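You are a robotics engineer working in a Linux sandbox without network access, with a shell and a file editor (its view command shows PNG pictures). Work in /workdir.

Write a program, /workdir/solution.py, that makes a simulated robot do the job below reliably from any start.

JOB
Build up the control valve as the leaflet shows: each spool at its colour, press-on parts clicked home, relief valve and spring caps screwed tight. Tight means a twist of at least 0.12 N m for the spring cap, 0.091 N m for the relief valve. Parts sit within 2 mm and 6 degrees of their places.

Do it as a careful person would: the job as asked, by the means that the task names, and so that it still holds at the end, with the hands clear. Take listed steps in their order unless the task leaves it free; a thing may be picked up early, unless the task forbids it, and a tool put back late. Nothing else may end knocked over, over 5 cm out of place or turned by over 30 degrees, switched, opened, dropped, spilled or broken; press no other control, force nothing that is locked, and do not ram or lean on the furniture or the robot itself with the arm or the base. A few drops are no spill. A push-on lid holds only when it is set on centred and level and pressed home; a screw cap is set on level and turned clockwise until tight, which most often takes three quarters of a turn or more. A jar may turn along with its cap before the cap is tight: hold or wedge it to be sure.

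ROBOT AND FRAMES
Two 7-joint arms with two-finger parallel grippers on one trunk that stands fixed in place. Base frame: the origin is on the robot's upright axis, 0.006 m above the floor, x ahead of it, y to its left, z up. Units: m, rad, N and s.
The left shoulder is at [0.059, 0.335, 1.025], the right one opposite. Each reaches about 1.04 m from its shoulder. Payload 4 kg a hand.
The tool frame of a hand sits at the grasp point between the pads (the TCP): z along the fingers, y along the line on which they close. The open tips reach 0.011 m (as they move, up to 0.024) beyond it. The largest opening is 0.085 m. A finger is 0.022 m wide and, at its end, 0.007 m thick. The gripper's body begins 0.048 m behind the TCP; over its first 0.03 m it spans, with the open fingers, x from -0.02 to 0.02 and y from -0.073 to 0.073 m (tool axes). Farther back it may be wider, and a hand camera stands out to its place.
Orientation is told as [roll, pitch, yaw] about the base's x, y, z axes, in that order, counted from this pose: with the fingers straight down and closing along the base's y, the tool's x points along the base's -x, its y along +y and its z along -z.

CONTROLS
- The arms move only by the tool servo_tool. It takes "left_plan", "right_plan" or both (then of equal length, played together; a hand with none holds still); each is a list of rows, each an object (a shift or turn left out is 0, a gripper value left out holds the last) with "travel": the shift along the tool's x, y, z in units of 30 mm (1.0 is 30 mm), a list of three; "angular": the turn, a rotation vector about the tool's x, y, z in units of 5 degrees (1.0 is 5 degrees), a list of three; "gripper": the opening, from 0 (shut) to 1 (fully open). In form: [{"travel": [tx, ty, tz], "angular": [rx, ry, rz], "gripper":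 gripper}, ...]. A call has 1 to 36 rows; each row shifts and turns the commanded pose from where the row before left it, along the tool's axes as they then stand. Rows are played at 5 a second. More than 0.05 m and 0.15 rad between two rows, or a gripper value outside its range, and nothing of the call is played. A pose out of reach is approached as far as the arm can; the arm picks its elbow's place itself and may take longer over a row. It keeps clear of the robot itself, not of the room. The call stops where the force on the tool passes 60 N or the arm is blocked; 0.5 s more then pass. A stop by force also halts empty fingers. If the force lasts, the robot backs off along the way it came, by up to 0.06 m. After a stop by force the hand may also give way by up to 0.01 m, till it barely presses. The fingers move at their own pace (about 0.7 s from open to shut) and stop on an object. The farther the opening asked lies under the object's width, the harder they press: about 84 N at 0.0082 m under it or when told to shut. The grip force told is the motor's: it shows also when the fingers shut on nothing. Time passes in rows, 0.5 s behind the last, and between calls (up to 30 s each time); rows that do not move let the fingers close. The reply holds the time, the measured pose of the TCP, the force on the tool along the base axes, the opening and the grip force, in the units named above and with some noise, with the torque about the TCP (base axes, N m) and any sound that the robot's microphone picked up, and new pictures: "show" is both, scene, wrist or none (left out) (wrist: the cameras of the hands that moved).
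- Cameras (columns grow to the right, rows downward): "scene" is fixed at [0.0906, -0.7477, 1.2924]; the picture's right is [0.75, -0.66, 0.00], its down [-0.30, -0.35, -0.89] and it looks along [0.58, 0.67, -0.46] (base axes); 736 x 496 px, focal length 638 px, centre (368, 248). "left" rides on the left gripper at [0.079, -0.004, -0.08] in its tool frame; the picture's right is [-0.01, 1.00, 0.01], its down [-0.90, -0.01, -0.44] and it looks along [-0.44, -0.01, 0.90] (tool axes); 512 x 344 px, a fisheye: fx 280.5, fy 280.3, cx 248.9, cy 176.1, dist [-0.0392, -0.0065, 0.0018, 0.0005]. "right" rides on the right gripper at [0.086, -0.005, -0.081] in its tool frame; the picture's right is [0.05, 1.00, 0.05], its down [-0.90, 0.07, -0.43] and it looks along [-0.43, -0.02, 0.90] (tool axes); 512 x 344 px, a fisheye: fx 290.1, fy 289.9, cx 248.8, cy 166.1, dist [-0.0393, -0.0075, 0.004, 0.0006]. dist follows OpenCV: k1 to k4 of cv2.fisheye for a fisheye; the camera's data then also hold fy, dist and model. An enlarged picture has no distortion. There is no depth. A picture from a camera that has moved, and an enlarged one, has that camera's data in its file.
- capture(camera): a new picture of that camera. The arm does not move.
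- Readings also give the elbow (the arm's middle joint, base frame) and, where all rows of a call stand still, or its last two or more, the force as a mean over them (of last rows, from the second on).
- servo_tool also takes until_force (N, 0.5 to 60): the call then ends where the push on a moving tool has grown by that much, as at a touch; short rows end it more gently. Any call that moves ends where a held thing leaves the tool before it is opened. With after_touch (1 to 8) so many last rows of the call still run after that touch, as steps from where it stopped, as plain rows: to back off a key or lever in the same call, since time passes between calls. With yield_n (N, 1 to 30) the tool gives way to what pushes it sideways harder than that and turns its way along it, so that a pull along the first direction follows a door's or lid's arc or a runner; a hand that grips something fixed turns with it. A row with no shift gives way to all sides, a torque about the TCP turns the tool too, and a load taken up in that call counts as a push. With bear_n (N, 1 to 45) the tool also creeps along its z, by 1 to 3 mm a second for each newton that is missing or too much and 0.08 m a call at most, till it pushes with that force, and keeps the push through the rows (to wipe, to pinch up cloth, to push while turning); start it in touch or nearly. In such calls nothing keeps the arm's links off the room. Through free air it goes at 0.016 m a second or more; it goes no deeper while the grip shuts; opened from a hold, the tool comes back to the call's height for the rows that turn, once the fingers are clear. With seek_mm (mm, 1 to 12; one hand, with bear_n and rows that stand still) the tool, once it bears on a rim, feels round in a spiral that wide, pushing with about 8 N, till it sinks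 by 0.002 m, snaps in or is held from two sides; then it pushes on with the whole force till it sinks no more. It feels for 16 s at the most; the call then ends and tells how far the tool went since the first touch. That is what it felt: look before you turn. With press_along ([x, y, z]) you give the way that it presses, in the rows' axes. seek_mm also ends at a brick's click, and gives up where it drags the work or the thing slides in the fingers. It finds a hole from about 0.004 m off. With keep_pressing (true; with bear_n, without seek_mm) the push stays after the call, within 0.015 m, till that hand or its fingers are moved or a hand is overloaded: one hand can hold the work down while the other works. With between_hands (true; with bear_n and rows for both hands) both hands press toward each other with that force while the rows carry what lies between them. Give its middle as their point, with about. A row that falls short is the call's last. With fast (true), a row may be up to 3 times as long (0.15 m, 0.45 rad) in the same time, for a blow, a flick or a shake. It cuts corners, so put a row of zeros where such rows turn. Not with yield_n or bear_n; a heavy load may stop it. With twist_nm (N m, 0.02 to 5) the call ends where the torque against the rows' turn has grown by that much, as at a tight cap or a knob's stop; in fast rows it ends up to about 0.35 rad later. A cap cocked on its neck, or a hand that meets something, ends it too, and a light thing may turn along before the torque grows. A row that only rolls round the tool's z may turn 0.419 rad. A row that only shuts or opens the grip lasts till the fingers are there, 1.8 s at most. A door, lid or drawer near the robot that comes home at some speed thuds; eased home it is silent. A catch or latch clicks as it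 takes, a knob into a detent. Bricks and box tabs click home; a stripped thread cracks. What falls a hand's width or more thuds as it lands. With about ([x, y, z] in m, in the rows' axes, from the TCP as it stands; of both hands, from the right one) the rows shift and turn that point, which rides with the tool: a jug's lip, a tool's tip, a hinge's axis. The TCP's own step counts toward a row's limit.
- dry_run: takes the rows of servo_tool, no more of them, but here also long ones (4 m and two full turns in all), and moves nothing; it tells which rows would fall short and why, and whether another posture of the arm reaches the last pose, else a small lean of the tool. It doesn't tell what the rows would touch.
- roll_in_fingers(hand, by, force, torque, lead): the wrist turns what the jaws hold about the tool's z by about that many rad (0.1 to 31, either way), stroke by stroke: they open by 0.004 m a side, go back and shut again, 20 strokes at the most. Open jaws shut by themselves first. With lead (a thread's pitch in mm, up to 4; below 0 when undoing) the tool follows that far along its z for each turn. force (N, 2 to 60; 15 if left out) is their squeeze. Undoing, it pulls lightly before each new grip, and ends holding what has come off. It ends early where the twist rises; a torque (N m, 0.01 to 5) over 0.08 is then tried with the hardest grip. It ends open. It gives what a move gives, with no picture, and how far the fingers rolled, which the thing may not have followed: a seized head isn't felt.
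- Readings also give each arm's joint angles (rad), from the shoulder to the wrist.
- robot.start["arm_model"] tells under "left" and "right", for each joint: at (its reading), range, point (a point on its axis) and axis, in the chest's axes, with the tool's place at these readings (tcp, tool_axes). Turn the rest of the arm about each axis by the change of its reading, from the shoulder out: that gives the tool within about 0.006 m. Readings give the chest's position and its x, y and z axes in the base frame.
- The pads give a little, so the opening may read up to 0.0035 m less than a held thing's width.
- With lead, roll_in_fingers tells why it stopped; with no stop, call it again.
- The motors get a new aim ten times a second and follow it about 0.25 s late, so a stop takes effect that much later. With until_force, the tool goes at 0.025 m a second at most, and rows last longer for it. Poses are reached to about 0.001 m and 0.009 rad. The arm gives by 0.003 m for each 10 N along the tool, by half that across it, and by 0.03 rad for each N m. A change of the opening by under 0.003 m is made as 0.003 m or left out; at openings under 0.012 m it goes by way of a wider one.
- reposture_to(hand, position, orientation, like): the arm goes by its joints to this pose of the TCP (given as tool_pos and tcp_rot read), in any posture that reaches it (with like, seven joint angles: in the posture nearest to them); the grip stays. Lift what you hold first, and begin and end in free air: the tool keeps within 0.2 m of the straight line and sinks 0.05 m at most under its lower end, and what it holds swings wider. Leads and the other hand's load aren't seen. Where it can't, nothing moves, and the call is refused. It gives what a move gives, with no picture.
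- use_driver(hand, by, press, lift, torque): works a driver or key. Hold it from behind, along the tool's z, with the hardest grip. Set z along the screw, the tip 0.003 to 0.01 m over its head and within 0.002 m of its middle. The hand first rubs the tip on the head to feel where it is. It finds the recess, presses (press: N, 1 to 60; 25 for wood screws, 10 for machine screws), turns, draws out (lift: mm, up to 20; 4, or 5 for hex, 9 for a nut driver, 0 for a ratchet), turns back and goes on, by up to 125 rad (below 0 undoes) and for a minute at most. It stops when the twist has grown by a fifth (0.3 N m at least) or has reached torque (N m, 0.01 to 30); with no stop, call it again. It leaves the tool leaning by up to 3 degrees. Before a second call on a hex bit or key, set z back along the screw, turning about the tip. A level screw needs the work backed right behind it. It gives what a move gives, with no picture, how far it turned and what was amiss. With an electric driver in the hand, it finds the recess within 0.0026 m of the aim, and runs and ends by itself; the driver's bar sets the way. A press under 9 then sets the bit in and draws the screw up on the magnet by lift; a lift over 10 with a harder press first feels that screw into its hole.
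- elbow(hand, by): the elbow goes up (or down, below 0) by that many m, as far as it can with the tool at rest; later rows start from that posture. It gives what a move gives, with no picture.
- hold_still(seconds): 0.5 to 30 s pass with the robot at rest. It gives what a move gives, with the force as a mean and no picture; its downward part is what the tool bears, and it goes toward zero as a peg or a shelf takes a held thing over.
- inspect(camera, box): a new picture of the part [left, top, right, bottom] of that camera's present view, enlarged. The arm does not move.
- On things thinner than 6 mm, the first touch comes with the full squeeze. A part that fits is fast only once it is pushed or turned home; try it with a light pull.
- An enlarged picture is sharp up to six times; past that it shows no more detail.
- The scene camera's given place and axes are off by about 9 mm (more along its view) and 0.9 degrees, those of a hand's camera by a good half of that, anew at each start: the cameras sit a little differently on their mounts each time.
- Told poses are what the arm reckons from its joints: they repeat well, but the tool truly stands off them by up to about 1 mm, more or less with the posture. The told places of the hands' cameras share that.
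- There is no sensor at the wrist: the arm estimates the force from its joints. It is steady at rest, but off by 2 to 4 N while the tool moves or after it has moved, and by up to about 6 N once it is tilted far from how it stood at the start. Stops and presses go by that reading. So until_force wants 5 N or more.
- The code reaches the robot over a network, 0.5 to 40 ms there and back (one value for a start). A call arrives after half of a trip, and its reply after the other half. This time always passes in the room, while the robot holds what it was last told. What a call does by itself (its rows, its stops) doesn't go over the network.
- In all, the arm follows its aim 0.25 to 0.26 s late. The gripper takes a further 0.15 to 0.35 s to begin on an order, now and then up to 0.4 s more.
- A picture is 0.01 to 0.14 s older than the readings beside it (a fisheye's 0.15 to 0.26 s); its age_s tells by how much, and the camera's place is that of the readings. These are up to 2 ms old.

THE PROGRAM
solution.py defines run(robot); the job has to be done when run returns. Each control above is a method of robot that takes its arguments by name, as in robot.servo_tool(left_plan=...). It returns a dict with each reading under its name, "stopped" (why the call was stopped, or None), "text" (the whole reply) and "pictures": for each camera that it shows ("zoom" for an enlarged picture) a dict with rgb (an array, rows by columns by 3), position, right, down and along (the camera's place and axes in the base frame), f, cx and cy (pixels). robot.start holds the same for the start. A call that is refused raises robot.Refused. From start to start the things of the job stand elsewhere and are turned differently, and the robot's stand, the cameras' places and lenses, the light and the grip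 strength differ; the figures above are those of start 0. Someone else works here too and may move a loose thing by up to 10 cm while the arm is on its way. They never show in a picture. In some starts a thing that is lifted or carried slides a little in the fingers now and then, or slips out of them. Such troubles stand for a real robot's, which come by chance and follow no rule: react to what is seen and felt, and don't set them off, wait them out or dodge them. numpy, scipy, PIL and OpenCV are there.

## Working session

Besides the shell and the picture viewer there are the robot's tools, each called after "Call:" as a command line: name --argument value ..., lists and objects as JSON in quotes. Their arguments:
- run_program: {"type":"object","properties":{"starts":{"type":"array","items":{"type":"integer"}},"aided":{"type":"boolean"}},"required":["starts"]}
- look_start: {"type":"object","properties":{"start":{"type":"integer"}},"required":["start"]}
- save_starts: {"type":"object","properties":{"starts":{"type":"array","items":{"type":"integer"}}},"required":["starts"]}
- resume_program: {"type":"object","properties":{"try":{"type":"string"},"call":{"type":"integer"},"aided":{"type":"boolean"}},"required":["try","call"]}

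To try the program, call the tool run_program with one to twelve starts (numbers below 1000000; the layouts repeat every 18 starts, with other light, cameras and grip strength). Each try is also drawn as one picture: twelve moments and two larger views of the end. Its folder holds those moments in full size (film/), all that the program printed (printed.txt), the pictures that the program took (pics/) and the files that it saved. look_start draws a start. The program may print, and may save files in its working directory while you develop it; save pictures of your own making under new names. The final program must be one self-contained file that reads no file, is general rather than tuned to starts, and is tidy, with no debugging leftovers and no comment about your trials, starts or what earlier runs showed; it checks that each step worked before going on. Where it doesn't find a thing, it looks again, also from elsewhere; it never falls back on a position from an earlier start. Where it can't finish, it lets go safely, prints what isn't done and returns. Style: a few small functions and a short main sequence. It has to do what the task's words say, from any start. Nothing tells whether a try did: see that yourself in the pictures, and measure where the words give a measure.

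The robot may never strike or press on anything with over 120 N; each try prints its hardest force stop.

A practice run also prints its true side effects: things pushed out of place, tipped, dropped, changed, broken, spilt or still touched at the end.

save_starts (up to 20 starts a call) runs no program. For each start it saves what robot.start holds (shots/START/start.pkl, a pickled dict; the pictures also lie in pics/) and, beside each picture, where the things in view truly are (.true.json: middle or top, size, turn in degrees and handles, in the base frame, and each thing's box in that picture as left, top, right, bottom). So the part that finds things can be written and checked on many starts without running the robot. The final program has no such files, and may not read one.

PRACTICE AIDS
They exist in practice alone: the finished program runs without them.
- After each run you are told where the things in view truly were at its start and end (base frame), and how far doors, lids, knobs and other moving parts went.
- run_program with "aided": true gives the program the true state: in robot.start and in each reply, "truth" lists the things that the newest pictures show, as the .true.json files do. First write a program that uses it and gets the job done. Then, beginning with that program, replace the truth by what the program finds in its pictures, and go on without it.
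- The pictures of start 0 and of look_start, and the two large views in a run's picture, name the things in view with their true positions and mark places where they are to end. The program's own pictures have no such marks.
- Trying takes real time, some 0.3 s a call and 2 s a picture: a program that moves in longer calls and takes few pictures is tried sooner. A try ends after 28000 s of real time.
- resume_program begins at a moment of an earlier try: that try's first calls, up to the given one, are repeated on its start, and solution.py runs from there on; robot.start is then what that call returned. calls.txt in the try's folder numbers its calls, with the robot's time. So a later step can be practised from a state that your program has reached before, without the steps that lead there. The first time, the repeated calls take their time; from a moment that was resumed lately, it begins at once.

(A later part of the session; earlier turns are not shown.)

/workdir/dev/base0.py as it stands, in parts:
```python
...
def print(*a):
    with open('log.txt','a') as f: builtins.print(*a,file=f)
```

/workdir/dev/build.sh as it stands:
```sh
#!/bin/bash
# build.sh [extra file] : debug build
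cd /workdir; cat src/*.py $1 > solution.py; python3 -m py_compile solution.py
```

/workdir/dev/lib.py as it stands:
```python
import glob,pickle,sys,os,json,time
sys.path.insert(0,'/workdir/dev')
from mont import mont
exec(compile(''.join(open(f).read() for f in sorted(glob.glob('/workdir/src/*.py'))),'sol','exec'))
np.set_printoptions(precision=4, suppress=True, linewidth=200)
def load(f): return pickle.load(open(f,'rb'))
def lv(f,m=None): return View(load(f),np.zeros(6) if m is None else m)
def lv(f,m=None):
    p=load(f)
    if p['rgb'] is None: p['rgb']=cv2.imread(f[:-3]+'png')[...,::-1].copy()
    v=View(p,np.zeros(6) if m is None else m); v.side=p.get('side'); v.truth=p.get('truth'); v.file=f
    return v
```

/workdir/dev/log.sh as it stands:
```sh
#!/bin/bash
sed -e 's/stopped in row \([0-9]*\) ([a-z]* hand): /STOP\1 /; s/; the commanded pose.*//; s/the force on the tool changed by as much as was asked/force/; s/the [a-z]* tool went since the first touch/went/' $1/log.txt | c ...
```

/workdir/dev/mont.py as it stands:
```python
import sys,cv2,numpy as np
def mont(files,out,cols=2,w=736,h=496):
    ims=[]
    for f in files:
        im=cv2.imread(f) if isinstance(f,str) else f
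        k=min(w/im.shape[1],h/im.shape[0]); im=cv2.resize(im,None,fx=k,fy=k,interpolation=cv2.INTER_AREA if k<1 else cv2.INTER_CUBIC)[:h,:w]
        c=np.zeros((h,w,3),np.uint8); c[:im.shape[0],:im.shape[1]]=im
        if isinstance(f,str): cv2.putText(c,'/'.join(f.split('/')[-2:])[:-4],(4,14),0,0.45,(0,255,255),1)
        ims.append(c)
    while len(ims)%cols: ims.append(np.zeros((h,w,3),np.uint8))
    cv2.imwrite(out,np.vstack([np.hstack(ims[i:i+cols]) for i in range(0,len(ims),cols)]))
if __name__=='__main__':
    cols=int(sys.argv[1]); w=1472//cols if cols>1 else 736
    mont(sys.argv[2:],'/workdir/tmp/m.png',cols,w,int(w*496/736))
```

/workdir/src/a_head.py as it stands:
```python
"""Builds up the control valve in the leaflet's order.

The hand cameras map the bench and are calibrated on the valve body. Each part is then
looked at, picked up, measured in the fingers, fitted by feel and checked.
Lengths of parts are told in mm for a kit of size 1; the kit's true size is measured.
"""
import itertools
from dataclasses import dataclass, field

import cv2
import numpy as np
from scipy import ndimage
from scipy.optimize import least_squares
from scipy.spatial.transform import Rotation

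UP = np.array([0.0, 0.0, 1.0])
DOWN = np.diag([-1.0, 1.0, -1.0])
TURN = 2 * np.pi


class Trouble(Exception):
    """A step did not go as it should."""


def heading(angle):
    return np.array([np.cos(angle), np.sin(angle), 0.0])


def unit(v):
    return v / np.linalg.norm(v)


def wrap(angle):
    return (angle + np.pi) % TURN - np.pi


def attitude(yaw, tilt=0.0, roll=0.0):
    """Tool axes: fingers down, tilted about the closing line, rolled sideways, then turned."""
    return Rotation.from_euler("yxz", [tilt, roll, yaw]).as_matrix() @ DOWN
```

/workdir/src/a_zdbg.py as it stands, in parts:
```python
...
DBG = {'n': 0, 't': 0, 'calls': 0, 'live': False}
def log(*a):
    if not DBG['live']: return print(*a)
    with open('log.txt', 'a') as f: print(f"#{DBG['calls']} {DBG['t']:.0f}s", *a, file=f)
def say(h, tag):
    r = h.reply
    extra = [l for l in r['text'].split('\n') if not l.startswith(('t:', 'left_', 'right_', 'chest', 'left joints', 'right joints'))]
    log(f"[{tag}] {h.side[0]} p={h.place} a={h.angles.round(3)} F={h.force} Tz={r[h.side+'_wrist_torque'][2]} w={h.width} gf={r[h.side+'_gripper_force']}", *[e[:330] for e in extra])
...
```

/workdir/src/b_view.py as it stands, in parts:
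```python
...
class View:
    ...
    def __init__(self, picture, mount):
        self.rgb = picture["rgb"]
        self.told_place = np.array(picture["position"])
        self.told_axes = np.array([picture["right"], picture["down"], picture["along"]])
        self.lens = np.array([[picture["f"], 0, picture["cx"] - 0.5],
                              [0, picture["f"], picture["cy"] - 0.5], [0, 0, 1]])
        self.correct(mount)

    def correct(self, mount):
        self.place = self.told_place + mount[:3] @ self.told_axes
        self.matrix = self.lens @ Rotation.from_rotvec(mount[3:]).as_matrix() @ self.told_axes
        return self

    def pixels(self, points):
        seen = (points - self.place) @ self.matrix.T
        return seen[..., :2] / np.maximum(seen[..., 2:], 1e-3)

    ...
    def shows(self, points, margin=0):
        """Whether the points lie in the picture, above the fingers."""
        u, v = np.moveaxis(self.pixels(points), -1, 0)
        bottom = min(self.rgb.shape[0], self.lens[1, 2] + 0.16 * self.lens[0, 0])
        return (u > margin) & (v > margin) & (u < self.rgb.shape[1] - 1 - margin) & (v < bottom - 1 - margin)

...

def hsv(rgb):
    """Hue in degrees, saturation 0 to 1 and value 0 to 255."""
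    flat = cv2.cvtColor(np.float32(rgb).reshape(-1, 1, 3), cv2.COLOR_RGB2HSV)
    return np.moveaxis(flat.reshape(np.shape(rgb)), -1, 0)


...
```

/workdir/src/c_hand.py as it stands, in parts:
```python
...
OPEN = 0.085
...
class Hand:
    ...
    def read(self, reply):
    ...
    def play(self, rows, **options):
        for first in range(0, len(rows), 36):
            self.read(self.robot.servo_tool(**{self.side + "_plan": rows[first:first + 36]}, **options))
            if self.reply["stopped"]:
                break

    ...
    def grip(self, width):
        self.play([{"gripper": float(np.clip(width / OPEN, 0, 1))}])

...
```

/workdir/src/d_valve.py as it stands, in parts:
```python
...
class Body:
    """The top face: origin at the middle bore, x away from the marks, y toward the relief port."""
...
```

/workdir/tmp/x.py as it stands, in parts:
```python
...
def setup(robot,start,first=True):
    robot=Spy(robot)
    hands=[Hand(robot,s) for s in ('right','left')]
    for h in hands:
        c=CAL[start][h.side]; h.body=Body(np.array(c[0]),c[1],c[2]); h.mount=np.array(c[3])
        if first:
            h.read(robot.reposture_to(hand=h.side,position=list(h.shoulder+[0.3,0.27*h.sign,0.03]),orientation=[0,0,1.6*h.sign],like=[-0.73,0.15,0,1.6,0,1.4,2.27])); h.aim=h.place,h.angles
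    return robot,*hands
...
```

```bash
cd /workdir && d=$(ls -d runs/* | tail -1); dev/log.sh $d | awk '/ j7 /{printf " %s", $4; next} / T /{printf " | %s %s %s", $9,$10,$NF; next} {printf "\n%s",$0}'
```

```text
#2 0s [start] r p=[ 0.5727 -0.0932  0.9179] a=[ 4.599 -0.005 -0.012] F=[-2.6  0.7  0.6] Tz=0.23 w=0.0399 gf=36.6 STOP9 force 0.967 | [0.852, 0.918] 83.0
#4 557s [dir] r p=[ 0.5724 -0.093   0.9177] a=[ 4.094 -0.003 -0.01 ] F=[-2.9  0.2 -0.7] Tz=0.43 w=0.0399 gf=36.3 0.663 | [0.852, 0.918] 54.0
#6 560s [back] r p=[ 0.5732 -0.0936  0.9181] a=[ 6.037  0.002 -0.003] F=[-0.2 -1.5 -0.7] Tz=0.15 w=0.0396 gf=18.0
#7 561s [fwd] r p=[ 0.5732 -0.0936  0.9181] a=[ 5.775  0.005 -0.004] F=[-0.2  0.9 -0.4] Tz=0.14 w=0.0396 gf=17.6 STOP2 the torque grew by the amount asked 1.71 | [0.852, 0.918] 39.0
#9 564s [back] r p=[ 0.5732 -0.0936  0.9177] a=[6.665 0.003 0.005] F=[1.3 0.3 0. ] Tz=0.16 w=0.0393 gf=17.5
#10 566s [fwd] r p=[ 0.5731 -0.0936  0.9175] a=[5.723 0.012 0.002] F=[ 1.6 -0.1 -1.6] Tz=0.19 w=0.0393 gf=17.1 STOP4 the torque grew by the amount asked 1.803 | [0.851, 0.917] -16.0
#12 568s [back] r p=[ 0.573  -0.0937  0.9176] a=[6.531 0.005 0.007] F=[1.1 1.  0. ] Tz=0.18 w=0.0399 gf=17.6
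#13 570s [fwd] r p=[ 0.5731 -0.0937  0.9175] a=[6.049 0.014 0.009] F=[ 0.4  1.5 -1.4] Tz=0.18 w=0.0399 gf=18.0 STOP2 the torque grew by the amount asked 2.023 | [0.851, 0.917] -43.0
#15 572s [back] r p=[ 0.5734 -0.0938  0.9176] a=[6.623 0.005 0.016] F=[ 1.1  0.2 -0.6] Tz=0.15 w=0.0399 gf=16.9
#16 573s [fwd] r p=[ 0.5735 -0.0938  0.9176] a=[6.301 0.012 0.014] F=[ 1.   0.5 -1.2] Tz=0.26 w=0.0399 gf=17.4 STOP2 the torque grew by the amount asked 2.175 | [0.851, 0.917] -62.0
#18 576s [back] r p=[ 0.5733 -0.0937  0.9178] a=[6.733 0.007 0.016] F=[ 1.2  1.2 -0.8] Tz=0.38 w=0.0399 gf=17.8
#19 582s [fwd] r p=[ 0.5728 -0.0934  0.917 ] a=[ 3.737 -0.004 -0.012] F=[-2.   0.6 -1.1] Tz=0.28 w=0.0399 gf=17.7 -0.124 | [0.85, 0.916] 127.0
#21 587s [back] r p=[ 0.5736 -0.0938  0.918 ] a=[6.459 0.009 0.019] F=[-0.6  1.7 -1. ] Tz=0.14 w=0.0399 gf=17.3
#22 588s [fwd] r p=[ 0.5737 -0.0938  0.918 ] a=[6.3   0.016 0.015] F=[ 0.2  0.2 -0.7] Tz=0.29 w=0.0399 gf=17.4 STOP3 the torque grew by the amount asked 2.093 | [0.85, 0.916] 118.0
#25 591s [creep] r p=[ 0.5736 -0.0939  0.918 ] a=[6.199 0.016 0.015] F=[ 0.5 -0.2 -0.7] Tz=0.22 w=0.0399 gf=35.6 1.998 | [0.85, 0.916] 112.0
#27 592s [creep] r p=[ 0.5736 -0.0939  0.918 ] a=[6.103 0.016 0.014] F=[ 0.2 -0.8 -0.2] Tz=0.24 w=0.0399 gf=35.7 1.908 | [0.85, 0.916] 107.0
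#29 594s [creep] r p=[ 0.5736 -0.094   0.918 ] a=[6.004 0.014 0.014] F=[1.1 0.  0.3] Tz=0.26 w=0.0399 gf=35.8 1.806 | [0.85, 0.916] 101.0
#31 595s [creep] r p=[ 0.5735 -0.0941  0.9179] a=[5.904 0.014 0.014] F=[ 0.9 -0.1  0.4] Tz=0.12 w=0.0399 gf=35.8 1.714 | [0.85, 0.916] 95.0
#33 596s [creep] r p=[ 0.5735 -0.0941  0.9179] a=[5.803 0.018 0.014] F=[ 0.8 -0.3 -0.1] Tz=0.1 w=0.0399 gf=36.1 1.621 | [0.85, 0.916] 89.0
#35 598s [creep] r p=[ 0.5735 -0.0942  0.9179] a=[5.707 0.019 0.013] F=[ 0.3 -0.3  0. ] Tz=0.11 w=0.0399 gf=35.9 1.534 | [0.85, 0.916] 84.0
#37 599s [creep] r p=[ 0.5735 -0.0942  0.9179] a=[5.606 0.023 0.012] F=[1.  0.6 0.2] Tz=0.22 w=0.0399 gf=35.3 1.442 | [0.85, 0.916] 78.0
#39 600s [creep] r p=[ 0.5734 -0.0943  0.9178] a=[5.503 0.021 0.01 ] F=[0.1 0.1 0.1] Tz=0.01 w=0.0399 gf=34.7 1.34 | [0.85, 0.916] 72.0
#41 601s [creep] r p=[ 0.5734 -0.0942  0.9178] a=[5.403 0.021 0.009] F=[-0.7 -0.2 -0.1] Tz=0.22 w=0.0399 gf=35.3 1.248 | [0.85, 0.916] 66.0
#43 603s [creep] r p=[ 0.5733 -0.0943  0.9178] a=[5.3   0.021 0.007] F=[-0.8 -1.  -0.7] Tz=0.21 w=0.0399 gf=35.7 1.154 | [0.85, 0.916] 60.0
#45 604s [creep] r p=[ 0.5732 -0.0943  0.9177] a=[5.199 0.022 0.007] F=[-1.1  0.1 -0.3] Tz=0.22 w=0.0399 gf=35.6 1.061 | [0.85, 0.916] 55.0
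#47 605s [creep] r p=[ 0.5732 -0.0943  0.9177] a=[5.103 0.019 0.005] F=[-1.3 -1.1 -0.3] Tz=0.16 w=0.0399 gf=35.5 0.963 | [0.85, 0.916] 49.0
#49 607s [creep] r p=[ 0.5731 -0.0943  0.9177] a=[5.003 0.021 0.005] F=[ 0.2  1.8 -1.4] Tz=0.24 w=0.0399 gf=35.5 0.871 | [0.85, 0.916] 43.0
#51 608s [creep] r p=[ 0.5729 -0.0941  0.9177] a=[4.906 0.021 0.003] F=[-2.1 -0.4  0.2] Tz=0.28 w=0.0399 gf=34.9 0.784 | [0.85, 0.916] 38.0
#53 609s [creep] r p=[ 0.5729 -0.0941  0.9177] a=[4.81  0.021 0.002] F=[-2.6 -1.3  0. ] Tz=0.14 w=0.0399 gf=35.3 0.696 | [0.85, 0.916] 32.0
#55 610s [creep] r p=[ 0.5728 -0.0941  0.9176] a=[4.708 0.021 0.   ] F=[-1.5  0.4 -1.1] Tz=0.21 w=0.0399 gf=35.4 0.607 | [0.85, 0.916] 26.0
#57 612s [creep] r p=[ 0.5728 -0.094   0.9176] a=[ 4.607  0.019 -0.004] F=[-3.   0.3 -1.7] Tz=0.29 w=0.0399 gf=35.2 0.517 | [0.85, 0.916] 21.0
#59 613s [creep] r p=[ 0.5728 -0.094   0.9175] a=[ 4.504  0.016 -0.007] F=[-3.  -0.9 -1.5] Tz=0.12 w=0.0399 gf=35.5 0.417 | [0.85, 0.916] 15.0
#61 614s [creep] r p=[ 0.5727 -0.0939  0.9175] a=[ 4.407  0.012 -0.008] F=[-3.7 -0.7 -0.7] Tz=0.16 w=0.0399 gf=35.1 0.33 | [0.85, 0.916] 9.0
#63 616s [creep] r p=[ 0.5727 -0.0939  0.9174] a=[ 4.302  0.01  -0.011] F=[-4.  -1.3 -0.8] Tz=0.18 w=0.0399 gf=35.3 0.237 | [0.85, 0.916] 3.0
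#65 617s [creep] r p=[ 0.5726 -0.0938  0.9174] a=[ 4.208  0.007 -0.01 ] F=[-3.4  0.4 -1.3] Tz=0.04 w=0.0399 gf=35.8 0.152 | [0.85, 0.916] -2.0
#67 618s [creep] r p=[ 0.5726 -0.0937  0.9174] a=[ 4.11   0.005 -0.014] F=[-3.   0.  -0.1] Tz=0.21 w=0.0399 gf=35.7 0.068 | [0.85, 0.916] -8.0
#69 620s [open] r p=[ 0.5726 -0.0937  0.9174] a=[ 4.11   0.006 -0.012] F=[-0.2 -0.4 -0.2] Tz=0.22 w=0.0461 gf=0.0 0.068 | [0.85, 0.916] -8.0
```

```bash
cd /workdir && cat > tmp/e9.py <<'EOF'
def tr(name,z=0.79):
    T=[t for t in DBG.get('truth',[]) if name in t['name'] and t['centre'][2]>z]
    for t in T: log('   T',t['name'],t['centre'],t['foot_top_z'],t['tilt'],t['yaw'])
def run(robot):
    robot,R,L=setup(robot,4,False); T=0.732; mm=0.001082
    h=R; w=h.width; P=h.place.copy()
    def turn(yaw,z,step=0.4):
        p,a=h.aim; ga=np.array([yaw,0,0]); gp=np.array([*P[:2],z]); n=int(abs(yaw-a[0])/step)+1
        rows=[]
        if abs(a[1:]).max()>0: rows+=h.rows([(np.array([*P[:2],p[2]]),np.array([a[0],0,0]))])
        rows+=[{'angular':[0,0,np.degrees((a[0]-yaw)/n)/5],'travel':[0,0,(p[2]-z)/n/0.03]}]*n
        h.aim=gp,ga
        return rows
    g=lambda x:[{'gripper':x/OPEN}]
    def show(tag):
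        say(h,tag); robot.capture(camera='right'); tr('spring cap')
        if h.reply['stopped']: log(h.reply['stopped'].replace(';',',')); h.aim=h.place,h.angles
    def torq(tag):
        a=[robot.hold_still(seconds=2)['right_wrist_torque'][2] for i in range(4)]; log(tag,a)
    z=P[2]; tot=0
    for i in range(7):
        h.play(g(w+0.006)+turn(5.7,z)+g(w-0.003)); say(h,'back')
        if i in (0,5): torq('free')
        h.play(turn(1.7,z-4/TURN*1.5*mm,0.4 if i<5 else 0.1),twist_nm=0.35); tot+=5.7-h.angles[0]; z=P[2]-tot/TURN*1.5*mm; show(f'fwd {tot:.2f}')
        if i in (0,5,6): torq('after')
    for i in range(8):
        h.play(turn(h.aim[1][0]-0.1,z,0.06)+[{}]*2); show('creep')
    torq('light')
    h.grip(0)
    for i in range(10):
        h.play(turn(h.aim[1][0]-0.1,z,0.06)+[{}]*2); show('creep')
    torq('hard')
    h.grip(w+0.006); show('open'); torq('open')
EOF
cat tmp/xlib.py tmp/e9.py > tmp/x.py; dev/build.sh tmp/x.py
```

```text
(no output)
```

Call:
resume_program --try "017_start4" --call 305 --aided true

```text
start 4: the program ran to its end; ended at 727 s after 94 calls; force stops 0; side effects: the hand isn't clear of sv spring; picture: runs/019_start4/film.png
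truly, at the start (base frame, m): red-collared spool middle [0.669, 0.227, 0.808], turned 7.0 degrees; centring spring middle [0.562, 0.417, 0.746], turned 116.0 degrees; yellow-collared spool middle [0.673, 0.335, 0.808], turned 116.0 degrees; centring spring middle [0.826, 0.373, 0.746], turned 51.0 degrees; blue-collared spool middle [0.671, 0.281, 0.808], turned -20.0 degrees; centring spring middle [0.586, 0.248, 0.746], turned -47.0 degrees; port plug middle [0.58, -0.187, 0.745], turned -144.0 degrees; port plug middle [0.621, -0.31, 0.745], turned 57.0 degrees; relief valve middle [0.668, 0.173, 0.812], turned -154.0 degrees; tamper cap middle [0.393, -0.281, 0.743], turned 164.0 degrees; spool seal middle [0.553, 0.345, 0.738], turned 17.0 degrees; spool seal middle [0.474, 0.092, 0.738], turned -133.0 degrees; spool seal middle [0.41, -0.086, 0.738], turned -43.0 degrees; spring retainer middle [0.669, -0.025, 0.739], turned 174.0 degrees; spring retainer middle [0.467, -0.035, 0.739], turned 68.0 degrees; spring retainer middle [0.396, -0.322, 0.739], turned -61.0 degrees
truly, at the end (base frame, m): red-collared spool middle [0.586, 0.033, 0.829], turned 11.0 degrees; yellow-collared spool middle [0.736, 0.002, 0.743], turned 174.0 degrees; centring spring middle [0.826, 0.373, 0.746], turned 51.0 degrees; centring spring middle [0.586, 0.033, 0.877], turned 10.0 degrees; port plug middle [0.54, -0.057, 0.85], turned -144.0 degrees; port plug middle [0.555, 0.068, 0.85], turned 57.0 degrees; relief valve middle [0.594, 0.095, 0.844], turned 10.0 degrees; tamper cap middle [0.594, 0.095, 0.872], turned 163.0 degrees; spool seal middle [0.587, 0.033, 0.851], turned 22.0 degrees; spool seal middle [0.579, -0.03, 0.851], turned -43.0 degrees; spring retainer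 middle [0.7, -0.144, 0.739], turned -173.0 degrees; spring retainer middle [0.586, 0.033, 0.898], turned -17.0 degrees; spring cap middle [0.572, -0.092, 0.879], turned -112.0 degrees; spring cap middle [0.637, -0.387, 0.752], turned 86.0 degrees; spring cap middle [0.499, -0.404, 0.752], turned 177.0 degrees; valve leaflet middle [0.877, 0.072, 0.865], turned -107.0 degrees
```

```bash
cd /workdir && d=$(ls -d runs/* | tail -1); dev/log.sh $d | awk '/ j7 /{printf " %s", $4; next} / T /{printf " | %s %s %s", $9,$10,$NF; next} {printf "\n%s",$0}'
```

```text
#3 559s [back] r p=[ 0.5737 -0.0939  0.9183] a=[ 5.7   -0.011  0.005] F=[ 0.6 -2.3 -0.9] Tz=0.4 w=0.0396 gf=17.6
#7 569s free [0.4, 0.39, 0.39, 0.41]
#8 573s [fwd 4.00] r p=[ 0.5721 -0.0913  0.9171] a=[ 1.7   -0.003 -0.004] F=[-2.1 -0.1  0. ] Tz=0.17 w=0.0396 gf=17.9 | [0.851, 0.917] -147.0
#13 583s after [0.19, 0.18, 0.16, 0.17]
#14 588s [back] r p=[ 0.5735 -0.0939  0.9174] a=[ 5.7   -0.005  0.002] F=[ 0.8 -2.4 -1.3] Tz=0.18 w=0.0396 gf=17.7
#15 592s [fwd 8.00] r p=[ 0.5723 -0.0915  0.916 ] a=[ 1.702 -0.007 -0.004] F=[-4.2 -1.1  0.4] Tz=0.2 w=0.0396 gf=16.6 | [0.85, 0.916] -16.0
#17 598s [back] r p=[ 0.5737 -0.094   0.9166] a=[ 5.698 -0.009  0.003] F=[ 0.  -2.1  3. ] Tz=0.21 w=0.0393 gf=16.7
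#18 602s [fwd 12.00] r p=[ 0.5721 -0.0915  0.915 ] a=[ 1.698 -0.007 -0.005] F=[-4.2 -0.5  0.3] Tz=0.18 w=0.0393 gf=16.9 | [0.849, 0.915] 114.0
#20 608s [back] r p=[ 0.5735 -0.094   0.9147] a=[ 5.698 -0.006  0.004] F=[ 1.7 -1.4 -0.8] Tz=0.19 w=0.0399 gf=17.2
#21 612s [fwd 16.00] r p=[ 0.5721 -0.0917  0.9133] a=[ 1.7   -0.005 -0.005] F=[-4.4 -0.5 -1.2] Tz=0.13 w=0.0399 gf=17.4 | [0.848, 0.914] -116.0
#23 617s [back] r p=[ 0.5735 -0.094   0.9134] a=[ 5.7   -0.009  0.005] F=[-0.6 -0.1  0.1] Tz=0.29 w=0.0396 gf=17.3
#24 621s [fwd 20.00] r p=[ 0.5723 -0.0913  0.9123] a=[ 1.7   -0.002 -0.002] F=[-4.6 -0.4 -0.2] Tz=0.12 w=0.0396 gf=17.4 | [0.847, 0.913] 15.0
#26 627s [back] r p=[ 0.5733 -0.0938  0.9127] a=[ 5.7   -0.011  0.01 ] F=[ 0.4 -1.3 -1.4] Tz=0.13 w=0.0396 gf=16.9
#30 637s free [0.13, 0.12, 0.12, 0.12]
#31 644s [fwd 22.20] r p=[ 0.5725 -0.0932  0.9121] a=[3.496 0.007 0.003] F=[ 1.7 -0.5  0.4] Tz=0.03 w=0.0393 gf=17.9 STOP24 the torque grew by the amount asked | [0.846, 0.912] -110.0
#32 644s STOP24 the torque grew by the amount asked, the commanded pose is now the measured one
#36 655s after [0.03, 0.06, 0.07, 0.08]
#37 659s [back] r p=[ 0.572  -0.0932  0.9121] a=[ 5.702 -0.001 -0.002] F=[ 0.8  0.7 -0.4] Tz=0.2 w=0.0388 gf=17.8
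#38 660s [fwd 22.25] r p=[ 0.5715 -0.0925  0.912 ] a=[ 5.649  0.    -0.002] F=[-0.1  1.1 -0.7] Tz=0.23 w=0.0393 gf=18.5 STOP2 the torque grew by the amount asked | [0.846, 0.912] -108.0
#39 660s STOP2 the torque grew by the amount asked, the commanded pose is now the measured one
#43 670s after [0.22, 0.23, 0.25, 0.26]
#44 672s [creep] r p=[ 0.5718 -0.0926  0.9119] a=[ 5.571  0.    -0.002] F=[-1.6  1.3 -0.8] Tz=0.81 w=0.0393 gf=19.0 | [0.846, 0.912] -112.0
#46 673s [creep] r p=[ 0.5732 -0.094   0.912 ] a=[ 5.468  0.002 -0.002] F=[-0.4 -0.2 -0.6] Tz=0.62 w=0.0396 gf=20.5 | [0.846, 0.912] -112.0
#48 674s [creep] r p=[ 0.5732 -0.094   0.912 ] a=[ 5.365  0.002 -0.002] F=[ 0.7  0.  -0.8] Tz=0.6 w=0.0399 gf=20.2 | [0.846, 0.912] -112.0
#50 676s [creep] r p=[ 0.5728 -0.0936  0.9121] a=[ 5.259  0.002 -0.002] F=[ 0.9  0.8 -1.8] Tz=0.51 w=0.0396 gf=19.8 | [0.846, 0.912] -112.0
#52 677s [creep] r p=[ 0.573  -0.0939  0.9121] a=[5.168 0.002 0.002] F=[ 1.4  0.8 -0.9] Tz=0.66 w=0.0393 gf=18.2 | [0.846, 0.912] -112.0
#54 678s [creep] r p=[ 0.573  -0.094   0.9121] a=[5.072 0.    0.   ] F=[ 0.7  0.4 -1. ] Tz=0.71 w=0.0396 gf=18.5 | [0.846, 0.912] -112.0
#56 680s [creep] r p=[ 0.5725 -0.0921  0.912 ] a=[4.972 0.002 0.   ] F=[-0.4  3.2 -0.4] Tz=0.73 w=0.0396 gf=19.9 | [0.846, 0.912] -112.0
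#58 681s [creep] r p=[ 0.573  -0.0941  0.912 ] a=[ 4.868  0.004 -0.002] F=[ 2.2  2.5 -1.2] Tz=0.53 w=0.0399 gf=20.4 | [0.846, 0.912] -112.0
#63 691s light [0.53, 0.49, 0.51, 0.5]
#65 693s [creep] r p=[ 0.573  -0.0933  0.9121] a=[ 4.777  0.002 -0.002] F=[ 2.9  3.3 -1.2] Tz=0.92 w=0.0396 gf=35.4 | [0.846, 0.912] -112.0
#67 695s [creep] r p=[ 0.5728 -0.0938  0.9119] a=[ 4.669  0.002 -0.002] F=[ 1.3  0.2 -1.9] Tz=0.64 w=0.0393 gf=34.6 | [0.846, 0.912] -112.0
#69 696s [creep] r p=[ 0.5728 -0.0936  0.912 ] a=[ 4.583  0.002 -0.002] F=[ 3.9  0.3 -1.1] Tz=1.12 w=0.0393 gf=32.7 | [0.846, 0.912] -112.0
#71 697s [creep] r p=[ 0.5729 -0.0927  0.9122] a=[ 4.48   0.004 -0.002] F=[ 3.7  1.8 -1.4] Tz=0.99 w=0.0396 gf=34.2 | [0.846, 0.912] -112.0
#73 699s [creep] r p=[ 0.5725 -0.0941  0.9122] a=[ 4.377 -0.002  0.002] F=[ 0.9 -2.3 -1.1] Tz=0.86 w=0.0399 gf=35.9 | [0.846, 0.912] -112.0
#75 700s [creep] r p=[ 0.5731 -0.0928  0.9121] a=[4.27  0.002 0.   ] F=[ 2.2  2.7 -2. ] Tz=0.88 w=0.0399 gf=35.6 | [0.846, 0.912] -112.0
#77 701s [creep] r p=[ 0.5723 -0.0941  0.9122] a=[4.171 0.002 0.002] F=[-1.6 -0.8 -2.2] Tz=0.74 w=0.0393 gf=34.3 | [0.846, 0.912] -112.0
#79 702s [creep] r p=[ 0.5729 -0.0936  0.9125] a=[ 4.085  0.002 -0.004] F=[ 0.7  3.1 -2.2] Tz=1.18 w=0.0393 gf=33.0 | [0.846, 0.912] -112.0
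#81 704s [creep] r p=[ 0.5726 -0.0938  0.9125] a=[ 3.986 -0.002  0.   ] F=[ 1.   0.5 -1.2] Tz=1.22 w=0.0396 gf=34.4 | [0.846, 0.912] -112.0
#83 705s [creep] r p=[ 0.5726 -0.0937  0.9125] a=[ 3.881 -0.003  0.   ] F=[-1.7 -0.1 -0.4] Tz=0.98 w=0.0396 gf=35.6 | [0.846, 0.912] -112.0
#88 715s hard [0.96, 0.9, 0.92, 0.9]
#89 716s [open] r p=[ 0.5734 -0.0936  0.912 ] a=[ 3.855 -0.004  0.   ] F=[-0.1 -0.5 -1.3] Tz=0.01 w=0.0461 gf=0.1 | [0.846, 0.912] -112.0
#94 727s open [0.01, 0.03, 0.01, 0.02]
```

```bash
cd /workdir
cat > src/e_parts.py <<'EOF'
# ---------------------------------------------------------------- the loose parts

@dataclass(frozen=True)
class Kind:
    """A round part: `pieces` are cylinders (from, to, radius), `rings` further edges (height, radius)."""
    name: str
    tint: str
    pieces: tuple
    rings: tuple = ()

    @property
    def length(self):
        return self.pieces[-1][1]

    @property
    def radius(self):
        return max(piece[2] for piece in self.pieces)


PLUG = Kind("port plug", "pale", ((0, 8.2, 8.2), (8.2, 10.6, 11), (10.6, 23, 7)))
RELIEF = Kind("relief valve", "dark", ((0, 22, 7), (22, 33.6, 9), (33.6, 47.6, 13.3), (47.6, 64, 5)))
TAMPER = Kind("tamper cap", "orange", ((0, 20, 8.95),), ((0, 5.3), (14, 8.95)))
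SEAL = Kind("seal", "green", ((0, 10, 12),), ((0, 8.3), (10, 8.3), (10, 10.2)))
SPOOL = Kind("spool", "pale", ((0, 91.8, 7.5), (91.8, 97.8, 10.45), (97.8, 132, 5.9)))
SPRING = Kind("spring", "dark", ((0, 25.8, 9.3),), ((0, 7.2), (25.8, 7.2)))
RETAINER = Kind("retainer", "amber", ((0, 12.1, 10),), ((0, 6.2),))
CAP = Kind("spring cap", "pale", ((0, 61.4, 18.5),), ((0, 15.6), (58, 18.5)))
CIRCLE = np.array([heading(angle) for angle in np.arange(40) * TURN / 40])


@dataclass(eq=False)
class Part:
    """`axis` points from the part's foot to its top; `mm` is the length of one mm of its kind."""
    kind: Kind
    middle: np.ndarray
    axis: np.ndarray
    mm: float

    def along(self, height):
        return self.middle + self.axis * (height - self.kind.length / 2) * self.mm

    def frame(self, toward):
        front = unit(toward - (toward @ self.axis) * self.axis)
        return np.array([front, np.cross(self.axis, front), self.axis])

    def outline(self, eye):
        """Points on the edges that show from `eye`, and the edges' directions there."""
        frame = self.frame(eye - self.middle)
        eye = frame @ (eye - self.along(0)) / self.mm
        pieces = self.kind.pieces
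        circles = [(z, radius) for *ends, radius in pieces for z in ends] + list(self.kind.rings)
        points = [CIRCLE * radius + z * UP for z, radius in circles]
        runs = [np.cross(UP, CIRCLE)] * len(circles)
        for (low, high, radius), side in itertools.product(pieces, (-1, 1)):
            heights = np.arange(low + 0.7, high, 2.0)[:, None]
            points.append(radius * heading(side * np.arccos(min(radius / eye[0], 1))) + heights * UP)
            runs.append(np.tile(UP, (len(heights), 1)))
        points, runs = np.vstack(points), np.vstack(runs)
        rays = points + (eye - points) / np.linalg.norm(eye) * np.geomspace(0.6, 60, 12)[:, None, None]
        out, z = np.hypot(rays[..., 0], rays[..., 1]), rays[..., 2]
        hidden = np.any([(z > low) & (z < high) & (out < radius - 0.1) for low, high, radius in pieces], (0, 1))
        return self.along(0) + self.mm * points[~hidden] @ frame, runs[~hidden] @ frame


def fit_edges(views, part, shifts, spin=None, span=0.004):
    """Shifts and spins the part till its edges lie on those of the pictures; also tells how well."""
    steps = np.array(list(itertools.product(range(-2, 3), repeat=len(shifts) + (spin is not None))))
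    lever = max(part.kind.length / 2, part.kind.radius) * part.mm
    for step in span / 2 ** np.arange(1, np.log2(span / 0.00008)):
        moves = step * steps[:, :len(shifts)] @ np.array(shifts)
        turns = Rotation.from_rotvec(step / lever * steps[:, -1:] * (np.zeros(3) if spin is None else spin)).as_matrix()
        strengths = []
        for view in views:
            points, runs = part.outline(view.place)
            shown = view.shows(points)
            points = (points[shown] - part.middle) @ turns.transpose(0, 2, 1) + part.middle + moves[:, None]
            strengths.append(view.edges(points, runs[shown] @ turns.transpose(0, 2, 1), 0.5 * step))
        strengths = np.hstack(strengths)
        best = np.argmax(strengths.sum(1))
        part = replace(part, middle=part.middle + moves[best], axis=turns[best] @ part.axis)
    return part, strengths[best]


EOF
sed -i 's/from dataclasses import dataclass, field/from dataclasses import dataclass, replace/' src/a_head.py
python3 - <<'EOF'
s=open('/workdir/src/b_view.py').read()
s=s.replace('''        self.correct(mount)

''','''        self.slopes = {}
        self.correct(mount)

''',1)
s=s.replace('''

def hsv(rgb):''','''
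    def scale(self, point):
        """Pixels to the metre at that point."""
        return self.lens[0, 0] / ((point - self.place) @ self.matrix[2])

    def edges(self, points, runs, blur):
        """How clearly, from 0 to 1, an edge passes each point in the direction given."""
        if not points.size:
            return np.zeros(points.shape[:-1])
        sigma = 2 ** round(np.log2(max(1.0, blur * self.scale(points[0, 0]))))
        if sigma not in self.slopes:
            smooth = cv2.GaussianBlur(np.log(np.float32(self.rgb) + 30), (0, 0), sigma)
            self.slopes[sigma] = [cv2.Sobel(smooth, -1, dx, 1 - dx, scale=sigma / 8) for dx in (1, 0)]
        at = self.pixels(points)
        run = self.pixels(points + 1e-4 * runs) - at
        run /= np.linalg.norm(run, axis=-1, keepdims=True) + 1e-9
        du, dv = (cv2.remap(slope, np.float32(at), None, cv2.INTER_LINEAR) for slope in self.slopes[sigma])
        across = np.linalg.norm(du * run[..., 1:] - dv * run[..., :1], axis=-1)
        along = np.linalg.norm(du * run[..., :1] + dv * run[..., 1:], axis=-1)
        return across / (across + 2 * along + 0.1)


def hsv(rgb):''',1)
open('/workdir/src/b_view.py','w').write(s)
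EOF
cat >> dev/lib.py <<'EOF'
KIND={'port plug':PLUG,'relief valve':RELIEF,'tamper cap':TAMPER,'spool seal':SEAL,'centring spring':SPRING,'spring retainer':RETAINER,'spring cap':CAP}
def kind_of(n): return SPOOL if 'collared' in n else KIND.get(n)
def overlay(v,part,size=380,text='',pad=1.25):
    pts=part.outline(v.place)[0]; px=v.pixels(pts); c=(px.max(0)+px.min(0))/2; r=max((px.max(0)-px.min(0)).max()/2*pad,8); k=size/2/r
    M=np.array([[k,0,size/2-k*c[0]],[0,k,size/2-k*c[1]]])
    im=cv2.warpAffine(v.rgb[...,::-1].copy(),M,(size,size),flags=cv2.INTER_CUBIC)
    for p,s in zip(px,v.shows(pts)):
        q=M@[*p,1]; cv2.circle(im,(int(q[0]*16),int(q[1]*16)),16,(255,0,255) if s else (0,255,255),-1,cv2.LINE_AA,4)
    for i,t in enumerate(text.split('\n')): cv2.putText(im,t,(3,13+14*i),0,0.42,(255,255,0),1)
    return im
EOF
cat > tmp/t5.py <<'EOF'
exec(open('/workdir/dev/lib.py').read())
ims=[]
for st,ids in ((0,(43,45,47,49,51,73,75,81,83,85,87)),(4,(43,45,47,49,71,73,79,81))):
    d=f'/workdir/runs/011_start{st}/'; cal=load(d+'cal.pkl')
    names={int(l.split()[0][1:]):' '.join(l.split()[2:]) for l in open(d+'log.txt') if l.startswith('#')}
    T=json.load(open(f'/workdir/shots/{st}/pics/000_scene.true.json'))['things']
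    for i in ids:
        v=lv(d+f'c{i:04d}.pkl'); c=cal[v.side]; v.correct(c[3]); mm=(cal['left'][2]+cal['right'][2])/2
        k=kind_of(names[i]); t=min([t for t in T if t['name']==names[i]],key=lambda t:np.linalg.norm(v.pixels(np.array(t['centre']))-256))
        table=c[0][2]-105*mm; P=np.array(t['centre'])
        lying=t['tilt']>45
        P[2]=table+mm*({SPOOL:4.2,RELIEF:42}.get(k,0)+(k.radius if lying else k.length/2))
        p=Part(k,P,heading(np.radians(t['yaw'])) if lying else UP,mm)
        t0=time.time(); q,s=fit_edges([v],p,np.eye(3)[:2],UP if lying else None)
        print(st,i,v.side,k.name,(q.middle-t['centre'])*1000,s.mean().round(2),round(time.time()-t0,2))
        ims.append(overlay(v,q,320))
mont(ims,'/workdir/tmp/m.png',5,320,320)
EOF
python3 tmp/t5.py
```

```text
0 43 right spring [-1.25    0.25   -0.6248] 0.47 0.04
0 45 right port plug [-1.      0.5    -0.9178] 0.51 0.03
0 47 right tamper cap [-1.75    0.875  -1.3033] 0.44 0.03
0 49 right seal [-1.125   0.75   -0.9214] 0.6 0.03
0 51 right spring cap [-0.25   -0.25   -0.4525] 0.38 0.04
0 73 left spool [-0.75   -1.      0.9969] 0.32 0.02
0 75 left spring [-0.375  -0.625   1.0735] 0.49 0.03
0 81 left port plug [-0.5    -0.375   0.7805] 0.46 0.03
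0 83 left relief valve [-0.25   -0.5     0.5067] 0.41 0.02
0 85 left seal [-1.     -0.25    0.7769] 0.6 0.03
0 87 left retainer [-0.5    -0.375   0.7467] 0.46 0.02
4 43 right port plug [ 0.375  -1.625  -0.2713] 0.5 0.03
4 45 right tamper cap [-0.5    -0.5     0.1049] 0.44 0.03
4 47 right seal [ 0.25   -0.875  -0.3078] 0.59 0.03
4 49 right retainer [-0.875  -1.625  -0.1711] 0.4 0.03
4 71 left spool [ 0.375   0.125  -0.1375] 0.29 0.02
4 73 left spring [ 0.375  -0.25   -0.1663] 0.48 0.03
4 79 left relief valve [-0.5    0.125 -0.024] 0.38 0.02
4 81 left seal [ 0.5    -0.125  -0.7182] 0.59 0.03
```

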